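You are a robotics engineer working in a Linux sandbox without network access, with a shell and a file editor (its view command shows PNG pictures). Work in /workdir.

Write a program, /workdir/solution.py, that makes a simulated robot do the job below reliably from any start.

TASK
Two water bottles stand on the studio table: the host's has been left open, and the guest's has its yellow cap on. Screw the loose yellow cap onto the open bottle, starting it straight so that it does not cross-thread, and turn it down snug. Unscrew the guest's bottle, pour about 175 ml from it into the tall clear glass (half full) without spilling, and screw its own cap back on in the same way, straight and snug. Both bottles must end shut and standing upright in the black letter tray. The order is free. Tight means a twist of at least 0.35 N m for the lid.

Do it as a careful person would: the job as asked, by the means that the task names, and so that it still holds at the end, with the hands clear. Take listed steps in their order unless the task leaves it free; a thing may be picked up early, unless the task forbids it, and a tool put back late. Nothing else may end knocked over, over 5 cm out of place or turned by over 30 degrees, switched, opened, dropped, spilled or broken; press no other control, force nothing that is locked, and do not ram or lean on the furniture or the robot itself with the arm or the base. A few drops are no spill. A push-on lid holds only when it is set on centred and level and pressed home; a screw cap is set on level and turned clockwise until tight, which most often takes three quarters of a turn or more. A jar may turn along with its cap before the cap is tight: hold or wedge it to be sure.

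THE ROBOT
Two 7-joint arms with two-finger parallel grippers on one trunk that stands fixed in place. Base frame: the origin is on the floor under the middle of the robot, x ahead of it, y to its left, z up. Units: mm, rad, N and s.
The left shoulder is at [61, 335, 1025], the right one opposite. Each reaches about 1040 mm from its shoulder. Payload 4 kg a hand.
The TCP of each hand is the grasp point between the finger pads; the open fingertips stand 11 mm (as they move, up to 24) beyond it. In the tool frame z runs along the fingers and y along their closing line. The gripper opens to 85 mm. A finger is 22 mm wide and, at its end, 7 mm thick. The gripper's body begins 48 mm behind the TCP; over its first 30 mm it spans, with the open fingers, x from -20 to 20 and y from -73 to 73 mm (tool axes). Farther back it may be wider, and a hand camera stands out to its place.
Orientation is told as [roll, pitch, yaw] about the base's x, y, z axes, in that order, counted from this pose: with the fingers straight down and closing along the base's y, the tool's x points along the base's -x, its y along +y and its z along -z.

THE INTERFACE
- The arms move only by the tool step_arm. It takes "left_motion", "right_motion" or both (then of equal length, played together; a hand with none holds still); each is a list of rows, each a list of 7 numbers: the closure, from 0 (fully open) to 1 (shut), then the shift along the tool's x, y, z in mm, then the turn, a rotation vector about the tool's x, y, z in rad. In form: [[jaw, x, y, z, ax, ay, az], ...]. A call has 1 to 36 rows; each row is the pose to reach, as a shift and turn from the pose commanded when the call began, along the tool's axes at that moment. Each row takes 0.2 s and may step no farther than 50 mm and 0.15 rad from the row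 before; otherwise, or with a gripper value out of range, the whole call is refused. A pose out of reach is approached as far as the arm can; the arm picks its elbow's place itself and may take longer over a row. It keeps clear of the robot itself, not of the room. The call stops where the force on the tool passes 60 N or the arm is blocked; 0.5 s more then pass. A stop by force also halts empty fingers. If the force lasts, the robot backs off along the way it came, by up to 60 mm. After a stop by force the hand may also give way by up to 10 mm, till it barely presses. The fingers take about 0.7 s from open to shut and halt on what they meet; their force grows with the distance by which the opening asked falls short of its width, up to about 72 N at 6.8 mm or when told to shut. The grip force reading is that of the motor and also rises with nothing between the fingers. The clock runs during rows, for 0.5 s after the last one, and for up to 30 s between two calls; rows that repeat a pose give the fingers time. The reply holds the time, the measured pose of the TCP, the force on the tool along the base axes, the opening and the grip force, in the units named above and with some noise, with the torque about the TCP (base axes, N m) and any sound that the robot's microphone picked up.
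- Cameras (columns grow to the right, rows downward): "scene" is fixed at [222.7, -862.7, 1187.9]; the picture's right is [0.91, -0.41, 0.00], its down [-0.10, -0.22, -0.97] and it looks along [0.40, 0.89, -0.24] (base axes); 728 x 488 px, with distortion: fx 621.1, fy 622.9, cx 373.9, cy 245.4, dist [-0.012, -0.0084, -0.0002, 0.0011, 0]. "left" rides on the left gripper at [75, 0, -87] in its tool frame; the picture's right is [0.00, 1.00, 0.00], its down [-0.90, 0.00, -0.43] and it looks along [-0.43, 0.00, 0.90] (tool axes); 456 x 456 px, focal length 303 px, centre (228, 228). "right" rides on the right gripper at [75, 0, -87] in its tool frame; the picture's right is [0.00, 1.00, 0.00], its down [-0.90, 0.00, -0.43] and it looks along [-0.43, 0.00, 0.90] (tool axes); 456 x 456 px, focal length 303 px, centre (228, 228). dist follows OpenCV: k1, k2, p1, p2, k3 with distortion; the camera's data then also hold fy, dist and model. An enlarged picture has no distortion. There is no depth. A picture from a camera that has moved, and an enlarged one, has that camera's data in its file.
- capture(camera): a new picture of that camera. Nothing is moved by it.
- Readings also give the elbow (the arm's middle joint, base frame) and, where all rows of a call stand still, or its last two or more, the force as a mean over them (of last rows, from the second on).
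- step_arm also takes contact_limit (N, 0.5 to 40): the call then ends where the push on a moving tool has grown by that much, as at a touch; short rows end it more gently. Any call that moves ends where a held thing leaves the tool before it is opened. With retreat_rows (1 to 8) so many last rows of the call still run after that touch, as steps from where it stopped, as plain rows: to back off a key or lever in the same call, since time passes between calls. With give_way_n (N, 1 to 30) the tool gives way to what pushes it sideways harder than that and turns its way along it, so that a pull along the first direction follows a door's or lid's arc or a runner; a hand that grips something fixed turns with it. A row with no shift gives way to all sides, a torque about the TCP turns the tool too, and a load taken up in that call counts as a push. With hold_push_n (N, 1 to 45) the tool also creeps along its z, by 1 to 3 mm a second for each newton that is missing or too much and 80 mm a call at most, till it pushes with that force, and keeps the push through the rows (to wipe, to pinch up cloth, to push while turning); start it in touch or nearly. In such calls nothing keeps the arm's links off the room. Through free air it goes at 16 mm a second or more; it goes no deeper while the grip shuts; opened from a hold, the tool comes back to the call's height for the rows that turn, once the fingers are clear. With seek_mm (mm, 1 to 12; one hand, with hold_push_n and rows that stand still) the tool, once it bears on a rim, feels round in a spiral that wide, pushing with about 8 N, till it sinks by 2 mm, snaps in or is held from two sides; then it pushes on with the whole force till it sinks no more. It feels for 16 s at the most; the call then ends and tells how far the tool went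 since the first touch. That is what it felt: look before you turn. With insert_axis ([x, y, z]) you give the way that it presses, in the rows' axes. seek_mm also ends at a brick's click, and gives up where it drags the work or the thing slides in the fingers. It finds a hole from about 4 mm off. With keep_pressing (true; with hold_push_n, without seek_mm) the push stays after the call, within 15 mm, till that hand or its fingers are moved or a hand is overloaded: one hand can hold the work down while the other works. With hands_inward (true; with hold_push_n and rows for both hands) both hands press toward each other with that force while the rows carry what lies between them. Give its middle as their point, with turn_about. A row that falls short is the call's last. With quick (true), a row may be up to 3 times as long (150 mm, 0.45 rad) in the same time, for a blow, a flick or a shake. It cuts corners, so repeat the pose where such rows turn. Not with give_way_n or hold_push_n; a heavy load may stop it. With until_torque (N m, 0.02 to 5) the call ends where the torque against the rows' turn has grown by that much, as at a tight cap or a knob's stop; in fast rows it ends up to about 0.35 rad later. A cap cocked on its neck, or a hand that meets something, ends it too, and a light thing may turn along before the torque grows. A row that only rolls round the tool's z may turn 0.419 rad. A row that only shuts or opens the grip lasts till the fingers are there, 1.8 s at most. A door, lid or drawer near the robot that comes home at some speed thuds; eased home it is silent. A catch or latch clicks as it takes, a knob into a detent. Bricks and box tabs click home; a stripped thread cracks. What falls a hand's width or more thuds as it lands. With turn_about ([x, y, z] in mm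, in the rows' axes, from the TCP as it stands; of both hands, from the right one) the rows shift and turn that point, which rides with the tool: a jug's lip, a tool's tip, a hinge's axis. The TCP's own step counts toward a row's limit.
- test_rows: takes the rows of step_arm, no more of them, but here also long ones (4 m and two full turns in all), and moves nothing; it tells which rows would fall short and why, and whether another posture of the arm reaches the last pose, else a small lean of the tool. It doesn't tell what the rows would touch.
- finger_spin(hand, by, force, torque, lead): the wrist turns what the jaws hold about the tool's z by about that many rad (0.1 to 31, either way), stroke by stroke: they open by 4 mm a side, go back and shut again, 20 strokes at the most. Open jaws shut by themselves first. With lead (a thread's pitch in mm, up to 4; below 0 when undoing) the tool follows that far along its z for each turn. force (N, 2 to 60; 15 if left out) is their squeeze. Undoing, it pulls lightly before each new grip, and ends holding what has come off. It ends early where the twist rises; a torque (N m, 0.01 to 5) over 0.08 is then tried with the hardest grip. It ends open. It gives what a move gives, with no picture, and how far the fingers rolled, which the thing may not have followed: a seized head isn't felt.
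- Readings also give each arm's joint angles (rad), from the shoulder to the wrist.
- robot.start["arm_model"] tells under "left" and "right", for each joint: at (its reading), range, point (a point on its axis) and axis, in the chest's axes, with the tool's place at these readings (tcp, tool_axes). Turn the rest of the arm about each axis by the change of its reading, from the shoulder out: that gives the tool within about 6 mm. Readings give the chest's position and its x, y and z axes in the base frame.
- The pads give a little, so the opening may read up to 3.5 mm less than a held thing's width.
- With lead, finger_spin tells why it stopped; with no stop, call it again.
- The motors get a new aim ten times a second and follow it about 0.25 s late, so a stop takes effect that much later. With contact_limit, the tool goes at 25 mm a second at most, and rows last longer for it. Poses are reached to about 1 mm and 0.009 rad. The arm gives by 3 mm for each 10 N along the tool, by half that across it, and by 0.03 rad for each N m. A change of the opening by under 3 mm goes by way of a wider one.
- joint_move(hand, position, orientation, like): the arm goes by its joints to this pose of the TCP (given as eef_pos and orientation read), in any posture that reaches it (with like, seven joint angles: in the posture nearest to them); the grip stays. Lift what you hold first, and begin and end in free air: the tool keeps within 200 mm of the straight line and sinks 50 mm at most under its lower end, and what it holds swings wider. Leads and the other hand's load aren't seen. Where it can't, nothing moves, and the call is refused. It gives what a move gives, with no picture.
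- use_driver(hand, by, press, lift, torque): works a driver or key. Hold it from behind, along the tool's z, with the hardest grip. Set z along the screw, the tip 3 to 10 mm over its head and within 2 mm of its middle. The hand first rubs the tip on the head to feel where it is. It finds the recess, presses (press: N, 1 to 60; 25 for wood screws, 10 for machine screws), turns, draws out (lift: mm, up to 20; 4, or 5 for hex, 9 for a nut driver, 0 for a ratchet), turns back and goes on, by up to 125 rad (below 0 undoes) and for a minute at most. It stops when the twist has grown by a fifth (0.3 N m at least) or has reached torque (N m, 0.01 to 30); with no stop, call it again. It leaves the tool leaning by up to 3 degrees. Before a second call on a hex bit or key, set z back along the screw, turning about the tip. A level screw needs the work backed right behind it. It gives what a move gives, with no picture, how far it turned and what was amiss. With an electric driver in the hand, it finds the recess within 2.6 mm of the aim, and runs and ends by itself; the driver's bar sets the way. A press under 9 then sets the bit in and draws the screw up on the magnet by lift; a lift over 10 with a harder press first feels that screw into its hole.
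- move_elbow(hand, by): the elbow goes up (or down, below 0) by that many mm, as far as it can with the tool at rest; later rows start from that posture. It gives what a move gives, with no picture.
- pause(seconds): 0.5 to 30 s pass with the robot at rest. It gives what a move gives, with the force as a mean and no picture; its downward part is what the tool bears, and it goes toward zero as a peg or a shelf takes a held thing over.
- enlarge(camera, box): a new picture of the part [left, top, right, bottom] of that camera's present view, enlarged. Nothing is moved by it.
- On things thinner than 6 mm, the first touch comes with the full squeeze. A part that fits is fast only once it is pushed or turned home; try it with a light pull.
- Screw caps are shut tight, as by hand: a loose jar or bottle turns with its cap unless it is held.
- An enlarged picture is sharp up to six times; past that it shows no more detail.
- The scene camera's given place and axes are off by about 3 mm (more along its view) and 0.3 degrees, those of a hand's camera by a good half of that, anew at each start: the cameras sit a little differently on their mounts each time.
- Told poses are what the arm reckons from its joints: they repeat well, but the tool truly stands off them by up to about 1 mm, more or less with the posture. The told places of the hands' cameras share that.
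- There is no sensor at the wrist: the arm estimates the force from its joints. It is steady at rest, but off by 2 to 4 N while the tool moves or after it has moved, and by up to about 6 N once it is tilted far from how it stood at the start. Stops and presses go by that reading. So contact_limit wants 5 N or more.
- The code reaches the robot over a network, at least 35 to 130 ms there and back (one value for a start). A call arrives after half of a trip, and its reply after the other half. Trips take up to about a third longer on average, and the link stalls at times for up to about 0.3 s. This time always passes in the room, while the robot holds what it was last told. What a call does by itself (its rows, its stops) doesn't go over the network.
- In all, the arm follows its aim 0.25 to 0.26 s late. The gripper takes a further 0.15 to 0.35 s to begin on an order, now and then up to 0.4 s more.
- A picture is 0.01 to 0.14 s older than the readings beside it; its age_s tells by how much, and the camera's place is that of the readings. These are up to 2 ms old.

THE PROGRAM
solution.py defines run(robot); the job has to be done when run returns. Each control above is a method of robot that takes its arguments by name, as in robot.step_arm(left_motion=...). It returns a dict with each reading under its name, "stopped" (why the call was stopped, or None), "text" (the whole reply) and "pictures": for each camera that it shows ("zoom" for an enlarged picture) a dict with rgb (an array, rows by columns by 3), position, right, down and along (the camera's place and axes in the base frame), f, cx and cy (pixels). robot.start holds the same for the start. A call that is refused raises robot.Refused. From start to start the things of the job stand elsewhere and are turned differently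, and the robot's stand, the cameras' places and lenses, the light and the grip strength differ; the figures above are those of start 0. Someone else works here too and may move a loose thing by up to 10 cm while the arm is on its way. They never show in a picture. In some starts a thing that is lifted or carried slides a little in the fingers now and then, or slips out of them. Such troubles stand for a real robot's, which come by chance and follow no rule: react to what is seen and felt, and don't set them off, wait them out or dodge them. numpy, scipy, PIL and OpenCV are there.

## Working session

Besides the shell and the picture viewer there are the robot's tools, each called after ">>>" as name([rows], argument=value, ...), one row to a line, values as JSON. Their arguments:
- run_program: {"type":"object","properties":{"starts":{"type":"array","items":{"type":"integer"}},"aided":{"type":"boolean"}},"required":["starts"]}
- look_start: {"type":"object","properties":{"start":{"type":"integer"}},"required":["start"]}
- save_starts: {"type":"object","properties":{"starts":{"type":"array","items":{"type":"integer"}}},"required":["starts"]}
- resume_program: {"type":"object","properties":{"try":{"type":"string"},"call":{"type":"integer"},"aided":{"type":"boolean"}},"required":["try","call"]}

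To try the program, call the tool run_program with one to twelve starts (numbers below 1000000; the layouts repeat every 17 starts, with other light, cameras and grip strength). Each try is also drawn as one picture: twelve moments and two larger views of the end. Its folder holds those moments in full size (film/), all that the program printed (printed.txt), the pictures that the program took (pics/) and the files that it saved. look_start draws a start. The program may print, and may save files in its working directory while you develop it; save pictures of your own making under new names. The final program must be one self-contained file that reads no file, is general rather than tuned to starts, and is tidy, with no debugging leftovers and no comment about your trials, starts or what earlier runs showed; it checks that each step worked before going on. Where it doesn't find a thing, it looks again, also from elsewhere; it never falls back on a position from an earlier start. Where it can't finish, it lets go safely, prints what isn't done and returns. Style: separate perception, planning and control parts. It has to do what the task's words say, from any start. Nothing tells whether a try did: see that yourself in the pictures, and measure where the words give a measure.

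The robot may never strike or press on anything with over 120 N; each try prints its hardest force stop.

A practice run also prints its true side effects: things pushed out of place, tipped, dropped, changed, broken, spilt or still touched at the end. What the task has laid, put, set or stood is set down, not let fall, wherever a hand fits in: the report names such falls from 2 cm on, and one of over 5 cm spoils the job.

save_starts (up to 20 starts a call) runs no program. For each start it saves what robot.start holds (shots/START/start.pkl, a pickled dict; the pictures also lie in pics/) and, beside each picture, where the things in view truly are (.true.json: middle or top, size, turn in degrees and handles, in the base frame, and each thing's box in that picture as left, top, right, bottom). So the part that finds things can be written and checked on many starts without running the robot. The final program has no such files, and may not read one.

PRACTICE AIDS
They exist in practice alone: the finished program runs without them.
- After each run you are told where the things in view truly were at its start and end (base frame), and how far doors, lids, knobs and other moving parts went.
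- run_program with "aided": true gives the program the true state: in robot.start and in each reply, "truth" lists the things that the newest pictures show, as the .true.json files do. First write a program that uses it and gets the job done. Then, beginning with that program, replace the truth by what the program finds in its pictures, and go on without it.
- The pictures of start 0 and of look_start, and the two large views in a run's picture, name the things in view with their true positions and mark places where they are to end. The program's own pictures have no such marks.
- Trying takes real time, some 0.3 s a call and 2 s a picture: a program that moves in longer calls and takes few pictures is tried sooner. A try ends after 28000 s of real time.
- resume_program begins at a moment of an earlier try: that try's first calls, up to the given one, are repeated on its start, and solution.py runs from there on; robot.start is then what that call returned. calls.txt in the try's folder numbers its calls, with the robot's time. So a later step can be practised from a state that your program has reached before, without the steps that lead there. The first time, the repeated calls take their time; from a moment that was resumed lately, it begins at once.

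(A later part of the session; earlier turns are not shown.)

```bash
cd /workdir; sed -n 1460,1930p solution.py
```

```text
        if hand.load.has_slid(14 if hand.load.by_body else 6):
            raise Trouble(f"the {bottle.name} is sliding out of the left hand")

    def carry_over(self, foot, yaw):
        """Bring the lifted bottle over a place, round or above whatever stands in the way."""
        hand, bottle = self.left, self.left.load.thing
        here, obstacles = hand.load_foot, self.obstacles(bottle)
        if here[2] > POUR_CARRY - 20:
            bottles = [place for place in obstacles if place is not self.glass]
            hand.fly(plan_flight((here, hand.yaw), (at_height(foot, POUR_CARRY), yaw), bottles))
            return
        route = plan_route(here, foot, (hand.yaw, yaw), self.tray, obstacles, hand.load.by_body)
        if abs(route[0][2] - here[2]) > 10:
            hand.carry(route[:1])
        hand.carry(route[1:], yaw)

    def put_in_tray(self, bottle):
        """Carry the lifted bottle to a place in the tray where both hands can work on it."""
        hand, wish = self.left, (50, -100) if bottle is self.host else (0, 60)
        fallen = [cap.foot for cap in self.caps.values() if cap.lost]
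        for _ in range(3):
            foot, yaw = plan_spot(self.tray, wish, self.obstacles(bottle), fallen)
            self.carry_over(foot, yaw if hand.load.by_body else hand.yaw)
            if not self.check_tray():
                hand.set_down(foot)
                return
        raise Trouble("the tray does not stay in its place")

    def hold_in_tray(self, bottle):
        """End with the bottle standing in the tray and the left hand round it."""
        hand = self.left
        if hand.load and np.linalg.norm(hand.load_foot - bottle.foot) < 15:
            return
        self.rest(self.right)
        self.put_back()
        self.check_tray()
        if bottle.lost:
            self.look_round(bottle)
        by_cap = top_slack("left", bottle.foot, (980, SAFE_HEIGHT - 20)) > 0.1
        if not self.in_tray(bottle) and bottle.shape is SHUT_NECK and by_cap:
            self.find_glass()
            self.hold_by_cap(bottle)
            self.lift(bottle)
            self.put_in_tray(bottle)
            hand.release(ROUND_CAP)
            hand.withdraw()
        if bottle is self.guest:
            self.find_glass()
        self.hold(bottle)
        if not self.is_workable(bottle):
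            self.lift(bottle)
            self.put_in_tray(bottle)
            self.regrip(bottle)

    def put_back(self):
        """Stand what the left hand holds where it last stood, and let go."""
        hand = self.left
        if hand.load:
            foot = hand.load.thing.foot
            if gap(hand.load_foot, foot) > 25:
                self.carry_over(foot, hand.load.yaw)
            hand.feel_down(foot[2])
        hand.withdraw()

    # Caps

    def sight_neck(self, bottle):
        """Where a bottle's foot seems to be when the right hand looks at its neck from above."""
        foot = self.right.eye.measure(bottle.shape, bottle.foot)
        if foot is None:
            raise Trouble(f"the neck of the {bottle.name} cannot be made out")
        return foot

    def measure_neck(self, bottle):
        """Note where a bottle stands; a squeezed neck looks farther off than it is."""
        foot, floor = self.sight_neck(bottle), bottle.foot[2]
        sight = foot + shape_middle(bottle.shape) * UP - self.right.eye.position
        bottle.foot = at_height(foot + sight * max(floor - foot[2], 0) / sight[2], floor)

    def calibrate(self, bottle):
        """Find where the right camera sits, from two looks at a neck with the wrist rolled."""
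        hand = self.right
        first, first_frame = self.sight_neck(bottle), hand.frame
        hand.follow(hand.roll_poses(-HALF_ROLL, 0.14))
        second = self.sight_neck(bottle)
        error = np.linalg.solve((first_frame - hand.frame)[:2, :2], (first - second)[:2])
        if np.linalg.norm(error) > 6:
            raise Trouble(f"two looks at the {bottle.name} do not agree")
        hand.eye.place -= [*error, bottle.foot[2] - (first[2] + second[2]) / 2]
        self.calibrated = True

    def come_over(self, hand, cap):
        """Bring an open hand close above a lying cap and measure the cap from there."""
        def pose_over(foot):
            yaw = plan_cap_pick(hand.side, foot, self.tray, self.obstacles())
            return overhead(hand.side, foot, top_frame(yaw))

        hand.release(ROUND_CAP)
        self.home_in(hand, cap, pose_over)
        hand.go(cap.foot + (CAP_GRIP + 45) * UP, top_frame(hand.yaw))
        if not self.measure(hand, cap, cap.foot):
            raise Trouble(f"the {cap.name} is not under the {hand.side} hand")

    def put_cap_aside(self):
        """Lay a cap that the right hand still holds where the loose cap lay."""
        hand, place = self.right, self.cap_place
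        if hand.load:
            hand.lay_cap(place, plan_cap_pick(hand.side, place, self.tray, self.obstacles()))
            hand.withdraw()

    def make_room(self, hand, cap):
        """Move the bottle away that keeps a hand from a fallen cap, if one does."""
        bottle = min((self.host, self.guest), key=lambda bottle: gap(bottle.foot, cap.foot))
        cost, _ = min(cap_pick_options(hand.side, cap.foot, self.tray, self.obstacles()))
        if cost == np.inf and gap(bottle.foot, cap.foot) < 115:
            self.hold(bottle)
            others = self.obstacles(bottle)
            foot, yaw = plan_parking(bottle.foot, self.left.yaw, self.tray, others, cap.foot)
            self.lift(bottle)
            self.carry_over(foot, yaw)
            self.left.set_down(foot)
            self.put_back()
            self.rest(self.left)

    def retrieve(self, cap):
        """Find a fallen cap and get it to lie upright, with the right hand close above it."""
        self.put_back()
        for _ in range(5):
            self.rest(self.left)
            self.rest(self.right)
            if not self.spot(self.right, cap):
                self.look_round(cap)
            hand = self.right if top_slack("right", cap.foot, [TABLE + 100]) > 0.1 else self.left
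            self.make_room(hand, cap)
            self.come_over(hand, cap)
            if abs(cap.axis[2]) < 0.5:
                hand.topple(cap, plan_topple(cap.foot, cap.axis, self.tray, self.obstacles()))
            elif hand is self.left:
                hand.move_cap(cap, *plan_handover(self.tray, self.obstacles()))
            elif cap.axis[2] < 0:
                hand.move_cap(cap, *plan_turn_over(self.cap_place, self.tray, self.obstacles()))
                hand.roll_over(cap.foot)
            else:
                return
        raise Trouble(f"the {cap.name} will not lie upright")

    def pick_cap(self, cap):
        """Pick a lying cap up with the right hand."""
        hand = self.right
        if cap.lost:
            self.retrieve(cap)
        else:
            self.come_over(hand, cap)
            self.cap_place = cap.foot
        hand.grip_cap(cap)
        hand.learn_load()
        hand.raise_cap()
        hand.check_load()
        if hand.load.has_slid(4):
            hand.feel_down(cap.foot[2])
            raise Trouble(f"the {cap.name} was sliding out of the right hand")
        hand.withdraw()

    def fetch_cap(self, bottle):
        """Get the held bottle's cap into the right hand, from its neck or from where it lies."""
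        hand = self.right
        yaw = bearing(SHOULDERS["right"], bottle.foot) - HALF_ROLL * self.calibrated
        hand.release(ROUND_CAP)
        hand.swing(bottle.foot + (CAP_SEAT + CAP_GRIP + HOVER) * UP, top_frame(yaw))
        self.left.release(ROUND_BODY)
        askew = bottle not in self.snug and hand.eye.sees_cap_on(bottle.foot)
        if not self.calibrated:
            self.calibrate(bottle)
        if not askew:
            self.measure_neck(bottle)
        self.left.take(bottle, ON_BODY)
        if askew or bottle in self.snug:
            self.unscrew(bottle)
        if askew:
            self.put_cap_aside()
        if not hand.load:
            hand.withdraw()
            self.pick_cap(self.caps[bottle])

    def grip_on_neck(self, bottle, roll, jaw):
        """Roll the opened right hand round the cap on a neck, and grip it level and centred."""
        hand, cap = self.right, self.caps[bottle]
        cap.foot = at_height(bottle.foot, hand.load_foot[2])
        hand.release(LOOSE_ON_CAP)
        hand.go(cap.foot + CAP_GRIP * UP, top_frame(hand.yaw))
        if roll:
            hand.follow(hand.roll_poses(roll, 0.14))
        hand.take(cap, jaw)

    def unscrew(self, bottle):
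        """Take the cap off the held bottle with the right hand, which hovers over it."""
        hand, cap = self.right, self.caps[bottle]
        frame, cap.foot = top_frame(hand.yaw), bottle.foot + CAP_SEAT * UP
        hand.go(cap.foot + (CAP_GRIP + 20) * UP, frame)
        hand.creep(cap.foot + CAP_GRIP * UP, frame)
        hand.take(cap, HARD_ON_CAP)
        self.snug.discard(bottle)
        bottle.shape = OPEN_NECK
        for _ in range(3):
            hand.follow(hand.roll_poses(0.4, 0.05, THREAD_LEAD))
            hand.follow(hand.roll_poses(2 * HALF_ROLL - 0.4, 0.14, THREAD_LEAD + 0.2))
            if hand.comes_free():
                break
            self.grip_on_neck(bottle, -2 * HALF_ROLL, HARD_ON_CAP)
        else:
            raise Trouble(f"the cap does not come off the {bottle.name}")
        hand.withdraw()
        hand.learn_load()

    def lower_cap(self, bottle):
        """Lower the held cap onto the neck under it; returns whether it has gone over the mouth."""
        hand = self.right
        goal = hand.pose_for(bottle.foot + (CAP_SEAT - 3) * UP, hand.yaw)
        return any(hand.feel(*goal, step=1.0) and self.cap_is_on(bottle) for _ in range(2))

    def cap_is_on(self, bottle):
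        return self.right.load_foot[2] < bottle.foot[2] + CAP_SEAT + 7

    def seat_cap(self, bottle):
        """Set the held cap level and centred on the neck, while the left hand gives it play."""
        hand, yaw = self.right, bearing(SHOULDERS["right"], bottle.foot) + HALF_ROLL
        hand.swing(at_height(bottle.foot, SAFE_HEIGHT), top_frame(yaw))
        hand.go(*hand.pose_for(bottle.foot + (CAP_SEAT + HOVER) * UP, yaw))
        self.left.release(ROUND_BODY)
        self.measure_neck(bottle)
        hand.check_load()
        above = bottle.foot + (MOUTH_HEIGHT + 4) * UP
        hand.go(*hand.pose_for(above + 12 * UP, yaw))
        hand.check_load()
        hand.go_exactly(*hand.pose_for(above, yaw))
        on = self.lower_cap(bottle)
        self.left.take(bottle, ON_BODY)
        if not on:
            hand.play([(hand.position, hand.frame)] * 3, hold_push_n=8, seek_mm=4)
            if not self.cap_is_on(bottle):
                hand.load.thing.lost = True
                raise Trouble(f"the cap does not go onto the {bottle.name}")
        if hand.load.has_slid(1.5):
            self.grip_on_neck(bottle, 0.0, ON_CAP)

    def run_down(self, bottle):
        """Turn the seated cap clockwise to the end of its thread; returns by how much."""
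        hand, turned = self.right, 0.0
        for _ in range(3):
            for angle, step in ((4.1, 0.14), (1.2, 0.04)):
                start = hand.yaw
                stopped = hand.play(hand.roll_poses(-angle, step), hold_push_n=6, until_torque=0.45)
                turned += (start - hand.yaw + 0.3) % (2 * np.pi) - 0.3
                if stopped:
                    return turned
            self.grip_on_neck(bottle, 2 * HALF_ROLL, ON_CAP)
        raise Trouble(f"the cap does not take the thread of the {bottle.name}")

    def tighten(self, bottle, idle):
        """Turn the cap on in small steps until it is snug; `idle` is the moment with no twist."""
        hand = self.right
        hand.pause(0.5)
        idle = (idle + hand.read("moment")[2]) / 2
        for needed in np.linspace(SNUG, TIGHT_ENOUGH, 20):
            hand.play(hand.roll_poses(-0.014, 0.03))
            hand.pause(0.5)
            twist = hand.read("moment")[2] - idle
            if twist > needed:
                return twist
        raise Trouble(f"the cap of the {bottle.name} does not get snug")

    def open_up(self, bottle):
        """End with the open bottle in the tray and in the left hand, and its cap in the right."""
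        hand, cap = self.right, self.caps[bottle]
        if hand.load and (hand.load.thing is not cap or cap.lost):
            self.put_cap_aside()
        if cap.lost and not self.is_workable(bottle):
            self.pick_cap(cap)
        self.hold_in_tray(bottle)
        if not hand.load:
            self.fetch_cap(bottle)
            self.hold_in_tray(bottle)

    def shut(self, bottle):
        """End with the bottle in the tray under its own cap, snug, and the hands off it."""
        hand = self.right
        self.open_up(bottle)
        self.seat_cap(bottle)
        idle = hand.read("moment")[2]
        degrees = np.degrees(self.run_down(bottle))
        if degrees < 200:
            raise Trouble(f"the cap of the {bottle.name} jams after {degrees:.0f} degrees")
        twist = self.tighten(bottle, idle)
        hand.release(LOOSE_ON_CAP)
        hand.go(bottle.foot + (CAP_SEAT + CAP_GRIP + HOVER) * UP)
        self.left.release(OPEN)
        if hand.eye.measure(SHUT_NECK, bottle.foot, check_top=True) is None:
            raise Trouble(f"the cap of the {bottle.name} does not look straight")
        print(f"The {bottle.name} is shut: {degrees:.0f} degrees, {twist:.2f} N m.")
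        bottle.shape = SHUT_NECK
        self.snug.add(bottle)
        self.rest(hand)
        self.left.withdraw()

    # Pouring

    def watch_glass(self):
        """Let the right hand make sure that the glass is still where the left hand saw it.

        A look from afar is too rough to pour by, but it repeats well: if it agrees with the last
        one, the glass has stood still since before the left hand measured it anew.
        """
        eye, near = self.right.eye, self.glass
        feet = eye.glass_feet([near], 25, self.glass_score)
        if not feet:
            peaks = glass_candidates([eye.wide()], near[:2] - 130, near[:2] + 130, 1.5)[:8]
            feet = eye.glass_feet([place for _, place in peaks], 12, self.glass_score)
        if not feet:
            raise Trouble("the glass is out of sight")
        last, self.glass_from_afar = self.glass_from_afar, feet[0]
        if gap(feet[0], near) > 14 and (last is None or gap(feet[0], last) > 8):
            self.glass = feet[0]
            raise Trouble("the glass may have been moved")

    def bring_to_glass(self, bottle):
        """Hold the open bottle upright beside the glass's rim; returns the hand's heading."""
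        hand = self.left
        self.right.swing(*glass_watch_pose(self.glass, bottle.foot, self.tray))
        self.lift(bottle)
        hand.carry([at_height(hand.load_foot, POUR_CARRY)])
        for _ in range(5):
            stages = plan_pour(hand.load, self.glass, (hand.load_foot, hand.yaw), [self.host.foot])
            hand.fly(stages)
            if not hand.check_load():
                self.watch_glass()
                return stages[-1][1]
        raise Trouble(f"the {bottle.name} keeps sliding in the left hand")

    def tilt(self, yaw, end, step):
        """Turn the held bottle over the glass to a tilt, by at most `step` a row."""
        hand = self.left
        start = np.arctan2(hand.load_axis @ heading(yaw + np.pi / 2), hand.load_axis[2])
        hand.go(*pour_pose(hand.load, self.glass, yaw, start))
        hand.follow([pour_pose(hand.load, self.glass, yaw, angle)
                     for angle in np.linspace(start, end, int(abs(end - start) / step) + 2)[1:]])

    def fill_glass(self, yaw):
        """Pour most of the water, see how high it stands, and top it up."""
        eye = self.right.eye
        before = eye.close_on_glass(self.glass)
        score, glass = locate_glass(before, self.glass_from_afar, 20)
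        if score < self.glass_score or gap(glass, self.glass_from_afar) > 10:
            raise Trouble("the glass is not under the bottle")
        self.tilt(yaw, tilt_for(GLASS_FLOOR) - deg(3), deg(1))
        self.glass_score, lag = FAINT_GLASS, 0.0
        for goal in (POUR_LEVEL - 40, POUR_LEVEL - 16, POUR_LEVEL, POUR_LEVEL, POUR_LEVEL):
            tilt = tilt_for(goal + lag)
            self.left.check_load()
            self.tilt(yaw, tilt, deg(0.25))
            self.left.pause(5.0)
            expected = level_at(tilt) - lag
            seen = water_level(before, eye.close_on_glass(self.glass), glass, expected)
            level = seen or expected
            lag = level_at(tilt) - level
            if level > POUR_LEVEL - 2.5:
                self.served, volume = True, (level - GLASS_FLOOR) * ML_PER_MM
                print(f"The glass holds about {volume:.0f} ml, judged by",
                      "its water line." if seen else "the bottle's tilt alone.")
                return
        raise Trouble("the glass does not fill")

    def pour(self, bottle):
        """Pour from the open, held bottle and stand it in the tray again."""
        hand = self.left
        yaw = self.bring_to_glass(bottle)
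        try:
            self.tilt(yaw, READY_TILT, deg(3))
            self.fill_glass(yaw)
        finally:
            if hand.load:
                self.tilt(yaw, READY_TILT, deg(3))
                hand.pause(1.5)
                self.tilt(yaw, 0.0, deg(3))
        self.rest(self.right)
        hand.check_load()
        if self.check_tray():
            self.put_in_tray(bottle)
        else:
            self.carry_over(bottle.foot, hand.load.yaw)
            hand.set_down(bottle.foot)
        self.regrip(bottle)

    # The job

    def cap_host(self):
        if self.host not in self.snug:
            self.shut(self.host)

    def serve_guest(self):
        if not self.served:
            self.open_up(self.guest)
            self.regrip(self.guest)
            self.pour(self.guest)

    def cap_guest(self):
        if self.guest not in self.snug:
            self.shut(self.guest)

    def tidy(self):
        """See that both bottles still stand in the tray, and bring back one that does not."""
        self.put_back()
        self.rest(self.left)
        self.rest(self.right)
        self.check_tray()
        for bottle in (self.host, self.guest):
            if not self.spot(self.right, bottle):
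                self.look_round(bottle)
            if not self.in_tray(bottle):
                self.hold_in_tray(bottle)
                self.put_back()
                self.rest(self.left)

    def recover(self):
        """Bring both hands to where any step can begin; a cap that is free stays in the hand."""
        hand = self.right
        if hand.load and hand.position[2] < SAFE_HEIGHT - 20 and not hand.comes_free():
            hand.release(LOOSE_ON_CAP)
        hand.withdraw()
        if self.tray:
            self.rest(hand)
            self.put_back()

    def persist(self, step):
        """Do a step, beginning it anew when something goes wrong; returns whether it got done."""
        for _ in range(ATTEMPTS):
            try:
                step()
                return True
            except self.mishaps as mishap:
                print(f"Trouble: {mishap}.")
            for _ in range(3):
                try:
                    self.recover()
                    break
                except self.mishaps as mishap:
                    print(f"Trouble: {mishap}.")
        return False

    def left_undone(self):
        undone = [] if self.served else ["the glass is not poured"]
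        for bottle in (self.host, self.guest):
            if bottle not in self.snug:
                undone.append(f"the {bottle.name} has not been shut snug")
            if self.tray is None or bottle.foot is None or not self.in_tray(bottle):
                undone.append(f"the {bottle.name} is not in the tray")
        return undone


def run(robot):
    job = Job(robot)
    checked = job.persist(job.survey)
    if checked:
        for step in (job.cap_host, job.serve_guest, job.cap_guest, job.put_cap_aside):
            job.persist(step)
        checked = job.persist(job.tidy)
    undone = job.left_undone() + ["the bottles could not be checked"] * (not checked)
    print("Not done: " + "; ".join(undone) + "." if undone else "The job is done.")
```

>>> run_program(starts=[5011,5012,5013,5014,5015,5016,5017,5018,5019,5020,5021,5022], aided=false)

```text
start 5011: the program ran to its end; ended at 513 s after 297 calls; force stops 0; side effects: none; picture: runs/030_start5011/film.png
truly, at the start (base frame, mm): water bottle middle [533.0, -377.0, 856.0], turned 102.0 degrees; letter tray middle [520.0, -100.0, 782.0], turned 0.0 degrees; water bottle middle [612.0, 142.0, 856.0], turned 81.0 degrees; tall glass middle [474.0, 277.0, 825.0], turned 75.0 degrees; lid middle [612.0, 142.0, 960.0], turned 81.0 degrees
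truly, at the end (base frame, mm): water bottle middle [567.0, -201.0, 860.0], turned 120.0 degrees; letter tray middle [520.0, -100.0, 782.0], turned 0.0 degrees; water bottle middle [518.0, -50.0, 860.0], turned 82.0 degrees; tall glass middle [474.0, 277.0, 825.0], turned 75.0 degrees; lid middle [567.0, -201.0, 964.0], turned -171.0 degrees
truly, parts that move: dial turns from 0 (shut) to 355 (open) degrees: 0 at the start, 0 to 0 on the way, 0 at the end; host boom swivel turns from 0 (shut) to 40 (open) degrees: -0 at the start, -0 to -0 on the way, -0 at the end; guest fader slides from 0 (shut) to 60 (open) mm: 60 at the start, 60 to 60 on the way, 60 at the end; guest mute button slides from 0 (shut) to 2 (open) mm: -0 at the start, -0 to -0 on the way, -0 at the end; guest boom swivel turns from 0 (shut) to 40 (open) degrees: -0 at the start, -0 to -0 on the way, -0 at the end; host fader slides from 0 (shut) to 60 (open) mm: 60 at the start, 60 to 60 on the way, 60 at the end; guest gain knob turns from 0 (shut) to 270 (open) degrees: 135 at the start, 135 to 135 on the way, 135 at the end; host boom arm turns from 0 (shut) to 45 (open) degrees: -0 at the start, -0 to -0 on the way, -0 at the end
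The host's bottle has slid by 32.8 mm.
Trouble: the host's bottle is sliding out of the left hand.
The host's cap has slid by 7.5 mm.
The host's bottle is shut: 272 degrees, 0.63 N m.
The glass holds about 173 ml, judged by its water line.
The guest's cap has slid by 0.9 mm.
The guest's bottle is shut: 272 degrees, 0.76 N m.
The job is done.

start 5012: the program ran to its end; ended at 487 s after 281 calls; force stops 0; side effects: none; picture: runs/030_start5012/film.png
truly, at the start (base frame, mm): water bottle middle [597.0, -369.0, 856.0], turned -9.0 degrees; letter tray middle [498.0, -112.0, 782.0], turned 13.0 degrees; water bottle middle [506.0, 152.0, 856.0], turned -91.0 degrees; tall glass middle [459.0, 442.0, 825.0], turned 129.0 degrees; lid middle [506.0, 152.0, 960.0], turned -91.0 degrees; guest boom swivel middle [704.0, 71.0, 847.0], turned to -0.0 degrees (shut 0.0, open 40.0); lid middle [450.0, -370.0, 756.0], turned -90.0 degrees
truly, at the end (base frame, mm): water bottle middle [576.0, -200.0, 860.0], turned -2.0 degrees; letter tray middle [498.0, -112.0, 782.0], turned 13.0 degrees; water bottle middle [482.0, -32.0, 860.0], turned -90.0 degrees; tall glass middle [459.0, 442.0, 825.0], turned 129.0 degrees; lid middle [576.0, -200.0, 964.0], turned -118.0 degrees
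truly, parts that move: guest boom swivel turns from 0 (shut) to 40 (open) degrees: -0 at the start, -0 to -0 on the way, -0 at the end; dial turns from 0 (shut) to 355 (open) degrees: 0 at the start, 0 to 0 on the way, 0 at the end; host boom swivel turns from 0 (shut) to 40 (open) degrees: -0 at the start, -0 to -0 on the way, -0 at the end; host boom arm turns from 0 (shut) to 45 (open) degrees: -0 at the start, -0 to -0 on the way, -0 at the end; guest gain knob turns from 0 (shut) to 270 (open) degrees: 135 at the start, 135 to 135 on the way, 135 at the end; host gain knob turns from 0 (shut) to 270 (open) degrees: 135 at the start, 135 to 135 on the way, 135 at the end
The host's bottle is shut: 272 degrees, 0.82 N m.
The guest's bottle has slid by 4.9 mm.
The glass holds about 178 ml, judged by its water line.
The guest's cap has slid by 4.8 mm.
The guest's bottle is shut: 256 degrees, 0.54 N m.
The job is done.

start 5013: the program ran to its end; ended at 535 s after 309 calls; force stops 0; side effects: none; picture: runs/030_start5013/film.png
truly, at the start (base frame, mm): water bottle middle [637.0, -324.0, 856.0], turned -5.0 degrees; letter tray middle [570.0, -50.0, 782.0], turned 0.0 degrees; water bottle middle [562.0, 214.0, 856.0], turned -103.0 degrees; tall glass middle [573.0, 421.0, 825.0], turned -126.0 degrees; lid middle [562.0, 214.0, 960.0], turned -103.0 degrees; guest boom swivel middle [754.0, 121.0, 847.0], turned to -0.0 degrees (shut 0.0, open 40.0)
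truly, at the end (base frame, mm): water bottle middle [622.0, -152.0, 860.0], turned 4.0 degrees; letter tray middle [571.0, -50.0, 782.0], turned 0.0 degrees; water bottle middle [549.0, -2.0, 860.0], turned -109.0 degrees; tall glass middle [573.0, 421.0, 825.0], turned -126.0 degrees
truly, parts that move: guest boom swivel turns from 0 (shut) to 40 (open) degrees: -0 at the start, -0 to -0 on the way, -0 at the end; dial turns from 0 (shut) to 355 (open) degrees: 0 at the start, 0 to 0 on the way, 0 at the end; host boom swivel turns from 0 (shut) to 40 (open) degrees: -0 at the start, -0 to -0 on the way, -0 at the end; host boom arm turns from 0 (shut) to 45 (open) degrees: -0 at the start, -0 to -0 on the way, -0 at the end; guest fader slides from 0 (shut) to 60 (open) mm: 60 at the start, 60 to 60 on the way, 60 at the end; guest gain knob turns from 0 (shut) to 270 (open) degrees: 135 at the start, 135 to 135 on the way, 135 at the end; host gain knob turns from 0 (shut) to 270 (open) degrees: 135 at the start, 135 to 135 on the way, 135 at the end
The host's bottle is shut: 274 degrees, 0.67 N m.
The guest's bottle has slid by 32.0 mm.
Trouble: the guest's bottle is sliding out of the left hand.
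The glass holds about 179 ml, judged by its water line.
The guest's cap has slid by 5.8 mm.
The guest's bottle is shut: 272 degrees, 0.57 N m.
The job is done.

start 5014: the program ran to its end; ended at 569 s after 297 calls; force stops 0; side effects: none; picture: runs/030_start5014/film.png
truly, at the start (base frame, mm): water bottle middle [468.0, -305.0, 856.0], turned 91.0 degrees; letter tray middle [470.0, 0.0, 782.0], turned 0.0 degrees; water bottle middle [534.0, 218.0, 856.0], turned -2.0 degrees; tall glass middle [390.0, 465.0, 825.0], turned 97.0 degrees; lid middle [534.0, 218.0, 960.0], turned -2.0 degrees; guest boom swivel middle [654.0, 171.0, 847.0], turned to -0.0 degrees (shut 0.0, open 40.0); lid middle [400.0, -270.0, 756.0], turned -90.0 degrees
truly, at the end (base frame, mm): water bottle middle [522.0, -97.0, 860.0], turned 126.0 degrees; letter tray middle [470.0, 0.0, 782.0], turned 0.0 degrees; water bottle middle [470.0, 53.0, 860.0], turned -2.0 degrees; tall glass middle [390.0, 465.0, 825.0], turned 97.0 degrees; lid middle [522.0, -97.0, 964.0], turned 164.0 degrees
truly, parts that move: guest boom swivel turns from 0 (shut) to 40 (open) degrees: -0 at the start, -0 to -0 on the way, -0 at the end; dial turns from 0 (shut) to 355 (open) degrees: 0 at the start, 0 to 0 on the way, 0 at the end; host boom swivel turns from 0 (shut) to 40 (open) degrees: -0 at the start, -0 to -0 on the way, -0 at the end; guest fader slides from 0 (shut) to 60 (open) mm: 60 at the start, 60 to 60 on the way, 60 at the end; guest gain knob turns from 0 (shut) to 270 (open) degrees: 135 at the start, 135 to 135 on the way, 135 at the end; host fader slides from 0 (shut) to 60 (open) mm: 60 at the start, 60 to 60 on the way, 60 at the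 end; guest mute button slides from 0 (shut) to 2 (open) mm: -0 at the start, -0 to -0 on the way, -0 at the end; host boom arm turns from 0 (shut) to 45 (open) degrees: -0 at the start, -0 to -0 on the way, -0 at the end
The host's cap has slid by 3.0 mm.
The host's bottle is shut: 271 degrees, 0.57 N m.
The glass holds about 174 ml, judged by its water line.
The guest's cap has slid by 5.6 mm.
The guest's bottle is shut: 262 degrees, 0.55 N m.
The job is done.

start 5015: the program ran to its end; ended at 477 s after 274 calls; force stops 0; side effects: none; picture: runs/030_start5015/film.png
truly, at the start (base frame, mm): water bottle middle [648.0, -359.0, 856.0], turned 138.0 degrees; letter tray middle [570.0, -50.0, 782.0], turned 0.0 degrees; water bottle middle [537.0, 204.0, 856.0], turned -65.0 degrees; tall glass middle [626.0, 311.0, 825.0], turned 60.0 degrees; lid middle [537.0, 204.0, 960.0], turned -65.0 degrees; music fader middle [530.0, -785.0, 788.0], slid to 0.0 (shut 0.0, open 60.0)
truly, at the end (base frame, mm): water bottle middle [620.0, -148.0, 860.0], turned 149.0 degrees; letter tray middle [570.0, -50.0, 782.0], turned 0.0 degrees; water bottle middle [547.0, -2.0, 860.0], turned -66.0 degrees; tall glass middle [626.0, 311.0, 825.0], turned 60.0 degrees
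truly, parts that move: music fader slides from 0 (shut) to 60 (open) mm: 0 at the start, 0 to 0 on the way, 0 at the end; guest boom swivel turns from 0 (shut) to 40 (open) degrees: -0 at the start, -0 to -0 on the way, -0 at the end; dial turns from 0 (shut) to 355 (open) degrees: 0 at the start, 0 to 0 on the way, 0 at the end; host boom swivel turns from 0 (shut) to 40 (open) degrees: -0 at the start, -0 to -0 on the way, -0 at the end; host boom arm turns from 0 (shut) to 45 (open) degrees: -0 at the start, -0 to -0 on the way, -0 at the end; guest fader slides from 0 (shut) to 60 (open) mm: 60 at the start, 60 to 60 on the way, 60 at the end; guest mute button slides from 0 (shut) to 2 (open) mm: -0 at the start, -0 to -0 on the way, -0 at the end; guest gain knob turns from 0 (shut) to 270 (open) degrees: 135 at the start, 135 to 135 on the way, 135 at the end
The host's bottle is shut: 271 degrees, 0.64 N m.
The glass holds about 177 ml, judged by its water line.
The guest's cap has slid by 1.1 mm.
The guest's bottle is shut: 263 degrees, 0.60 N m.
The job is done.

start 5016: the program ran to its end; ended at 501 s after 289 calls; force stops 0; side effects: none; picture: runs/030_start5016/film.png
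truly, at the start (base frame, mm): water bottle middle [633.0, -353.0, 856.0], turned 131.0 degrees; letter tray middle [570.0, -50.0, 782.0], turned 0.0 degrees; water bottle middle [510.0, 241.0, 856.0], turned 0.0 degrees; tall glass middle [585.0, 425.0, 825.0], turned 38.0 degrees; lid middle [510.0, 241.0, 960.0], turned 0.0 degrees; lid middle [500.0, -320.0, 756.0], turned -90.0 degrees; guest boom swivel middle [754.0, 121.0, 847.0], turned to -0.0 degrees (shut 0.0, open 40.0); host boom swivel middle [764.0, -237.0, 847.0], turned to -0.0 degrees (shut 0.0, open 40.0)
truly, at the end (base frame, mm): water bottle middle [617.0, -151.0, 860.0], turned 141.0 degrees; letter tray middle [570.0, -50.0, 782.0], turned 0.0 degrees; water bottle middle [540.0, -1.0, 860.0], turned -1.0 degrees; tall glass middle [585.0, 425.0, 825.0], turned 38.0 degrees
truly, parts that move: guest boom swivel turns from 0 (shut) to 40 (open) degrees: -0 at the start, -0 to -0 on the way, -0 at the end; host boom swivel turns from 0 (shut) to 40 (open) degrees: -0 at the start, -0 to -0 on the way, -0 at the end; dial turns from 0 (shut) to 355 (open) degrees: 0 at the start, 0 to 0 on the way, 0 at the end; host boom arm turns from 0 (shut) to 45 (open) degrees: -0 at the start, -0 to -0 on the way, -0 at the end; guest gain knob turns from 0 (shut) to 270 (open) degrees: 135 at the start, 135 to 135 on the way, 135 at the end; host gain knob turns from 0 (shut) to 270 (open) degrees: 135 at the start, 135 to 135 on the way, 135 at the end; guest mute button slides from 0 (shut) to 2 (open) mm: -0 at the start, -0 to -0 on the way, -0 at the end
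The host's bottle is shut: 271 degrees, 0.56 N m.
The glass holds about 173 ml, judged by its water line.
The guest's cap has slid by 1.0 mm.
The guest's bottle is shut: 256 degrees, 0.49 N m.
The job is done.

start 5017: the program ran to its end; ended at 491 s after 281 calls; force stops 0; side effects: none; picture: runs/030_start5017/film.png
truly, at the start (base frame, mm): water bottle middle [580.0, -311.0, 856.0], turned 90.0 degrees; letter tray middle [520.0, 0.0, 782.0], turned 0.0 degrees; water bottle middle [630.0, 230.0, 856.0], turned -129.0 degrees; tall glass middle [626.0, 401.0, 825.0], turned 6.0 degrees; lid middle [630.0, 230.0, 960.0], turned -129.0 degrees; lid middle [450.0, -270.0, 756.0], turned -90.0 degrees; guest boom swivel middle [704.0, 171.0, 847.0], turned to -0.0 degrees (shut 0.0, open 40.0); host boom swivel middle [714.0, -187.0, 847.0], turned to -0.0 degrees (shut 0.0, open 40.0)
truly, at the end (base frame, mm): water bottle middle [572.0, -102.0, 860.0], turned 75.0 degrees; letter tray middle [520.0, 0.0, 782.0], turned 0.0 degrees; water bottle middle [497.0, 47.0, 860.0], turned -130.0 degrees; tall glass middle [626.0, 401.0, 825.0], turned 6.0 degrees
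truly, parts that move: guest boom swivel turns from 0 (shut) to 40 (open) degrees: -0 at the start, -0 to -0 on the way, -0 at the end; host boom swivel turns from 0 (shut) to 40 (open) degrees: -0 at the start, -0 to -0 on the way, -0 at the end; dial turns from 0 (shut) to 355 (open) degrees: 0 at the start, 0 to 0 on the way, 0 at the end; guest fader slides from 0 (shut) to 60 (open) mm: 60 at the start, 60 to 60 on the way, 60 at the end; guest gain knob turns from 0 (shut) to 270 (open) degrees: 135 at the start, 135 to 135 on the way, 135 at the end; host boom arm turns from 0 (shut) to 45 (open) degrees: -0 at the start, -0 to -0 on the way, -0 at the end; host gain knob turns from 0 (shut) to 270 (open) degrees: 135 at the start, 135 to 135 on the way, 135 at the end; guest mute button slides from 0 (shut) to 2 (open) mm: -0 at the start, -0 to -0 on the way, -0 at the end
The host's bottle is shut: 272 degrees, 0.73 N m.
The glass holds about 181 ml, judged by its water line.
The guest's bottle is shut: 257 degrees, 0.55 N m.
The job is done.

start 5018: the program ran to its end; ended at 490 s after 270 calls; force stops 0; side effects: none; picture: runs/030_start5018/film.png
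truly, at the start (base frame, mm): water bottle middle [584.0, -368.0, 856.0], turned 15.0 degrees; letter tray middle [570.0, -50.0, 782.0], turned 0.0 degrees; water bottle middle [657.0, 201.0, 856.0], turned 175.0 degrees; tall glass middle [452.0, 237.0, 825.0], turned -3.0 degrees; lid middle [657.0, 201.0, 960.0], turned 175.0 degrees
truly, at the end (base frame, mm): water bottle middle [620.0, -153.0, 860.0], turned 31.0 degrees; letter tray middle [570.0, -50.0, 782.0], turned 0.0 degrees; water bottle middle [564.0, -2.0, 860.0], turned 171.0 degrees; tall glass middle [452.0, 237.0, 825.0], turned -3.0 degrees
truly, parts that move: host boom swivel turns from 0 (shut) to 40 (open) degrees: -0 at the start, -0 to -0 on the way, -0 at the end; guest gain knob turns from 0 (shut) to 270 (open) degrees: 135 at the start, 135 to 135 on the way, 135 at the end; guest fader slides from 0 (shut) to 60 (open) mm: 60 at the start, 60 to 60 on the way, 60 at the end; guest mute button slides from 0 (shut) to 2 (open) mm: -0 at the start, -0 to -0 on the way, -0 at the end; host fader slides from 0 (shut) to 60 (open) mm: 60 at the start, 60 to 60 on the way, 60 at the end; guest boom swivel turns from 0 (shut) to 40 (open) degrees: -0 at the start, -0 to -0 on the way, -0 at the end; host boom arm turns from 0 (shut) to 45 (open) degrees: -0 at the start, -0 to -0 on the way, -0 at the end; guest boom arm turns from 0 (shut) to 45 (open) degrees: -0 at the start, -0 to -0 on the way, -0 at the end
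The host's bottle is shut: 270 degrees, 0.58 N m.
The glass holds about 177 ml, judged by its water line.
The guest's cap has slid by 1.0 mm.
The guest's bottle is shut: 262 degrees, 0.65 N m.
The job is done.

start 5019: the program ran to its end; ended at 512 s after 276 calls; force stops 0; side effects: none; picture: runs/030_start5019/film.png
truly, at the start (base frame, mm): water bottle middle [603.0, -262.0, 856.0], turned 63.0 degrees; letter tray middle [570.0, 0.0, 782.0], turned 0.0 degrees; water bottle middle [536.0, 241.0, 856.0], turned 132.0 degrees; tall glass middle [678.0, 453.0, 825.0], turned 158.0 degrees; lid middle [536.0, 241.0, 960.0], turned 132.0 degrees; lid middle [500.0, -270.0, 756.0], turned -90.0 degrees; host boom swivel middle [764.0, -187.0, 847.0], turned to -0.0 degrees (shut 0.0, open 40.0)
truly, at the end (base frame, mm): water bottle middle [596.0, -97.0, 860.0], turned 83.0 degrees; letter tray middle [570.0, 0.0, 782.0], turned 0.0 degrees; water bottle middle [521.0, 54.0, 860.0], turned 130.0 degrees; tall glass middle [678.0, 453.0, 825.0], turned 158.0 degrees
truly, parts that move: host boom swivel turns from 0 (shut) to 40 (open) degrees: -0 at the start, -0 to -0 on the way, -0 at the end; dial turns from 0 (shut) to 355 (open) degrees: 0 at the start, 0 to 0 on the way, 0 at the end; guest boom swivel turns from 0 (shut) to 40 (open) degrees: -0 at the start, -0 to -0 on the way, -0 at the end; guest fader slides from 0 (shut) to 60 (open) mm: 60 at the start, 60 to 60 on the way, 60 at the end; host boom arm turns from 0 (shut) to 45 (open) degrees: -0 at the start, -0 to -0 on the way, -0 at the end; guest gain knob turns from 0 (shut) to 270 (open) degrees: 135 at the start, 135 to 135 on the way, 135 at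 the end; guest mute button slides from 0 (shut) to 2 (open) mm: -0 at the start, -0 to -0 on the way, -0 at the end
The host's cap has slid by 0.9 mm.
The host's bottle is shut: 272 degrees, 0.61 N m.
The glass holds about 181 ml, judged by its water line.
The guest's bottle is shut: 270 degrees, 0.71 N m.
The job is done.

start 5020: the program ran to its end; ended at 486 s after 282 calls; force stops 0; side effects: none; picture: runs/030_start5020/film.png
truly, at the start (base frame, mm): water bottle middle [499.0, -348.0, 856.0], turned 90.0 degrees; letter tray middle [470.0, -50.0, 782.0], turned 0.0 degrees; water bottle middle [431.0, 191.0, 856.0], turned -111.0 degrees; tall glass middle [491.0, 319.0, 825.0], turned -110.0 degrees; lid middle [431.0, 191.0, 960.0], turned -111.0 degrees; lid middle [400.0, -320.0, 756.0], turned -90.0 degrees; guest boom swivel middle [654.0, 121.0, 847.0], turned to -0.0 degrees (shut 0.0, open 40.0); host boom swivel middle [664.0, -237.0, 847.0], turned to -0.0 degrees (shut 0.0, open 40.0); binder clip middle [660.0, -340.0, 758.0], turned -70.0 degrees
truly, at the end (base frame, mm): water bottle middle [520.0, -149.0, 860.0], turned 114.0 degrees; letter tray middle [470.0, -50.0, 782.0], turned 0.0 degrees; water bottle middle [450.0, -2.0, 860.0], turned -113.0 degrees; tall glass middle [491.0, 319.0, 825.0], turned -110.0 degrees; lid middle [520.0, -149.0, 964.0], turned 162.0 degrees
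truly, parts that move: guest boom swivel turns from 0 (shut) to 40 (open) degrees: -0 at the start, -0 to -0 on the way, -0 at the end; host boom swivel turns from 0 (shut) to 40 (open) degrees: -0 at the start, -0 to -0 on the way, -0 at the end; dial turns from 0 (shut) to 355 (open) degrees: 0 at the start, 0 to 0 on the way, 0 at the end; guest fader slides from 0 (shut) to 60 (open) mm: 60 at the start, 60 to 60 on the way, 60 at the end; guest mute button slides from 0 (shut) to 2 (open) mm: -0 at the start, -0 to -0 on the way, -0 at the end; guest gain knob turns from 0 (shut) to 270 (open) degrees: 135 at the start, 135 to 135 on the way, 135 at the end; host boom arm turns from 0 (shut) to 45 (open) degrees: -0 at the start, -0 to -0 on the way, -0 at the end
The host's bottle is shut: 271 degrees, 0.61 N m.
The glass holds about 175 ml, judged by its water line.
The guest's cap has slid by 7.0 mm.
The guest's cap has slid by 1.0 mm.
The guest's bottle is shut: 258 degrees, 0.61 N m.
The job is done.

start 5021: the program ran to its end; ended at 484 s after 278 calls; force stops 0; side effects: none; picture: runs/030_start5021/film.png
truly, at the start (base frame, mm): water bottle middle [591.0, -337.0, 856.0], turned -105.0 degrees; letter tray middle [520.0, -50.0, 782.0], turned 0.0 degrees; water bottle middle [637.0, 196.0, 856.0], turned -14.0 degrees; tall glass middle [476.0, 216.0, 825.0], turned 24.0 degrees; lid middle [637.0, 196.0, 960.0], turned -14.0 degrees; guest boom swivel middle [704.0, 121.0, 847.0], turned to -0.0 degrees (shut 0.0, open 40.0)
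truly, at the end (base frame, mm): water bottle middle [569.0, -151.0, 860.0], turned -92.0 degrees; letter tray middle [520.0, -50.0, 782.0], turned 0.0 degrees; water bottle middle [468.0, -52.0, 860.0], turned -14.0 degrees; tall glass middle [476.0, 216.0, 825.0], turned 24.0 degrees; lid middle [468.0, -52.0, 964.0], turned 13.0 degrees; lid middle [569.0, -151.0, 964.0], turned 165.0 degrees
truly, parts that move: guest boom swivel turns from 0 (shut) to 40 (open) degrees: -0 at the start, -0 to -0 on the way, -0 at the end; host boom swivel turns from 0 (shut) to 40 (open) degrees: -0 at the start, -0 to -0 on the way, -0 at the end; guest mute button slides from 0 (shut) to 2 (open) mm: -0 at the start, -0 to -0 on the way, -0 at the end; host boom arm turns from 0 (shut) to 45 (open) degrees: -0 at the start, -0 to -0 on the way, -0 at the end; guest gain knob turns from 0 (shut) to 270 (open) degrees: 135 at the start, 135 to 135 on the way, 135 at the end; guest boom arm turns from 0 (shut) to 45 (open) degrees: -0 at the start, -0 to -0 on the way, -0 at the end; dial turns from 0 (shut) to 355 (open) degrees: 0 at the start, 0 to 0 on the way, 0 at the end
The host's bottle is shut: 272 degrees, 0.65 N m.
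The glass holds about 177 ml, judged by its water line.
The guest's cap has slid by 9.9 mm.
The guest's bottle is shut: 273 degrees, 0.54 N m.
The job is done.

start 5022: the program ran to its end; ended at 499 s after 277 calls; force stops 0; side effects: none; picture: runs/030_start5022/film.png
truly, at the start (base frame, mm): water bottle middle [639.0, -307.0, 856.0], turned -177.0 degrees; letter tray middle [540.0, 50.0, 782.0], turned -5.0 degrees; water bottle middle [660.0, 288.0, 856.0], turned 96.0 degrees; tall glass middle [507.0, 399.0, 825.0], turned -76.0 degrees; lid middle [660.0, 288.0, 960.0], turned 96.0 degrees
truly, at the end (base frame, mm): water bottle middle [581.0, -50.0, 860.0], turned 171.0 degrees; letter tray middle [540.0, 50.0, 782.0], turned -5.0 degrees; water bottle middle [491.0, 80.0, 860.0], turned 94.0 degrees; tall glass middle [507.0, 399.0, 825.0], turned -76.0 degrees
truly, parts that move: dial turns from 0 (shut) to 355 (open) degrees: 0 at the start, 0 to 0 on the way, 0 at the end; host boom swivel turns from 0 (shut) to 40 (open) degrees: -0 at the start, -0 to -0 on the way, -0 at the end; host boom arm turns from 0 (shut) to 45 (open) degrees: -0 at the start, -0 to -0 on the way, -0 at the end; guest gain knob turns from 0 (shut) to 270 (open) degrees: 135 at the start, 135 to 135 on the way, 135 at the end; host gain knob turns from 0 (shut) to 270 (open) degrees: 135 at the start, 135 to 135 on the way, 135 at the end; guest boom swivel turns from 0 (shut) to 40 (open) degrees: -0 at the start, -0 to -0 on the way, -0 at the end; guest boom arm turns from 0 (shut) to 45 (open) degrees: -0 at the start, -0 to -0 on the way, -0 at the end
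The host's cap has slid by 0.8 mm.
The host's cap has slid by 0.9 mm.
The host's bottle is shut: 269 degrees, 0.64 N m.
The glass holds about 183 ml, judged by its water line.
The guest's bottle has slid by 4.9 mm.
The guest's bottle is shut: 263 degrees, 0.61 N m.
The job is done.
```

```bash
cd /workdir/dev; cat verify.py; python3 verify.py $(cd ../runs; ls -d 030_start*); md5sum ../solution.py
```

```text
import sys,glob,json,re,numpy as np,cv2,pics
def truth(layout):
    for f in glob.glob(f'/workdir/shots/{layout}/pics/*.true.json'):
        d=json.load(open(f))
        for t in (d if isinstance(d,list) else d.get('things',d)):
            if t['name']=='tall glass': return np.array(t['centre'])
def proj(p,P):
    l=(P-np.array(p['position']))@np.array([p['right'],p['down'],p['along']]).T
    return np.array([p['cx'],p['cy']])-0.5+p['f']*l[...,:2]/l[...,2:], l[...,2]
G=[];C=[]
for run in sys.argv[1:]:
    s=int(run.split('start')[1]); g=truth(s%17); foot=np.array([g[0],g[1],750.])
    fs=sorted(glob.glob(f'/workdir/runs/{run}/pics/*_zoom.png'),key=lambda f:int(f.split('/')[-1].split('_')[0]))
    last=None
    for f in fs:
        p=json.load(open(f[:-4]+'.json')); p=p.get('camera',p)
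        p=pics.load(f); px,d=proj(p,g)
        h,w=p['rgb'].shape[:2]
        if d>0 and np.abs(px-[w/2,h/2]).max()<0.15*w and 150<w*d/p['f']<330 and p['position'][1]<g[1]-200: last=p
    p=last; im=np.ascontiguousarray(p['rgb']).astype(np.uint8)
    a0=np.arctan2(*(np.array(p['position'])-foot)[1::-1])
    for ml,col in ((150,(255,80,80)),(175,(0,255,0)),(200,(255,80,80))):
        z=13+ml*1e3/(np.pi*29.3**2)
        for lo,hi in ((-0.15,0.15),):
            a=a0+np.linspace(lo,hi,8); P=foot+np.column_stack([29.3*np.cos(a),29.3*np.sin(a),np.full(8,z)])
            cv2.polylines(im,[np.round(proj(p,P)[0]).astype(np.int32)],False,col,1)
    a=np.linspace(0,6.3,24); P=foot+np.column_stack([31.5*np.cos(a),31.5*np.sin(a),np.full(24,150)])
    for q in proj(p,P)[0]: cv2.circle(im,tuple(np.round(q).astype(int)),1,(255,255,0),-1)
    h,w=im.shape[:2]; im=cv2.resize(im[:,int(w*.2):int(w*.8)],(264,440),interpolation=cv2.INTER_AREA)
    ml=re.search(r'about (\d+)',open(f'/workdir/runs/{run}/printed.txt').read())
    cv2.putText(im,f'{s} {ml and ml.group(1)}',(3,14),0,0.5,(0,255,0),1); G.append(im)
    C.append(np.vstack([cv2.resize(cv2.imread(f)[...,::-1],(220,220),interpolation=cv2.INTER_AREA) for f in fs[-2:]]))
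def grid(L,n,name):
    while len(L)%n: L.append(L[0]*0)
    cv2.imwrite(name,np.vstack([np.hstack(L[i:i+n]) for i in range(0,len(L),n)])[...,::-1])
grid(G,6,'/tmp/g.png'); grid(C,6,'/tmp/c.png')
aa01add1bcc820b46f5dc3309c2aed9d  ../solution.py
```

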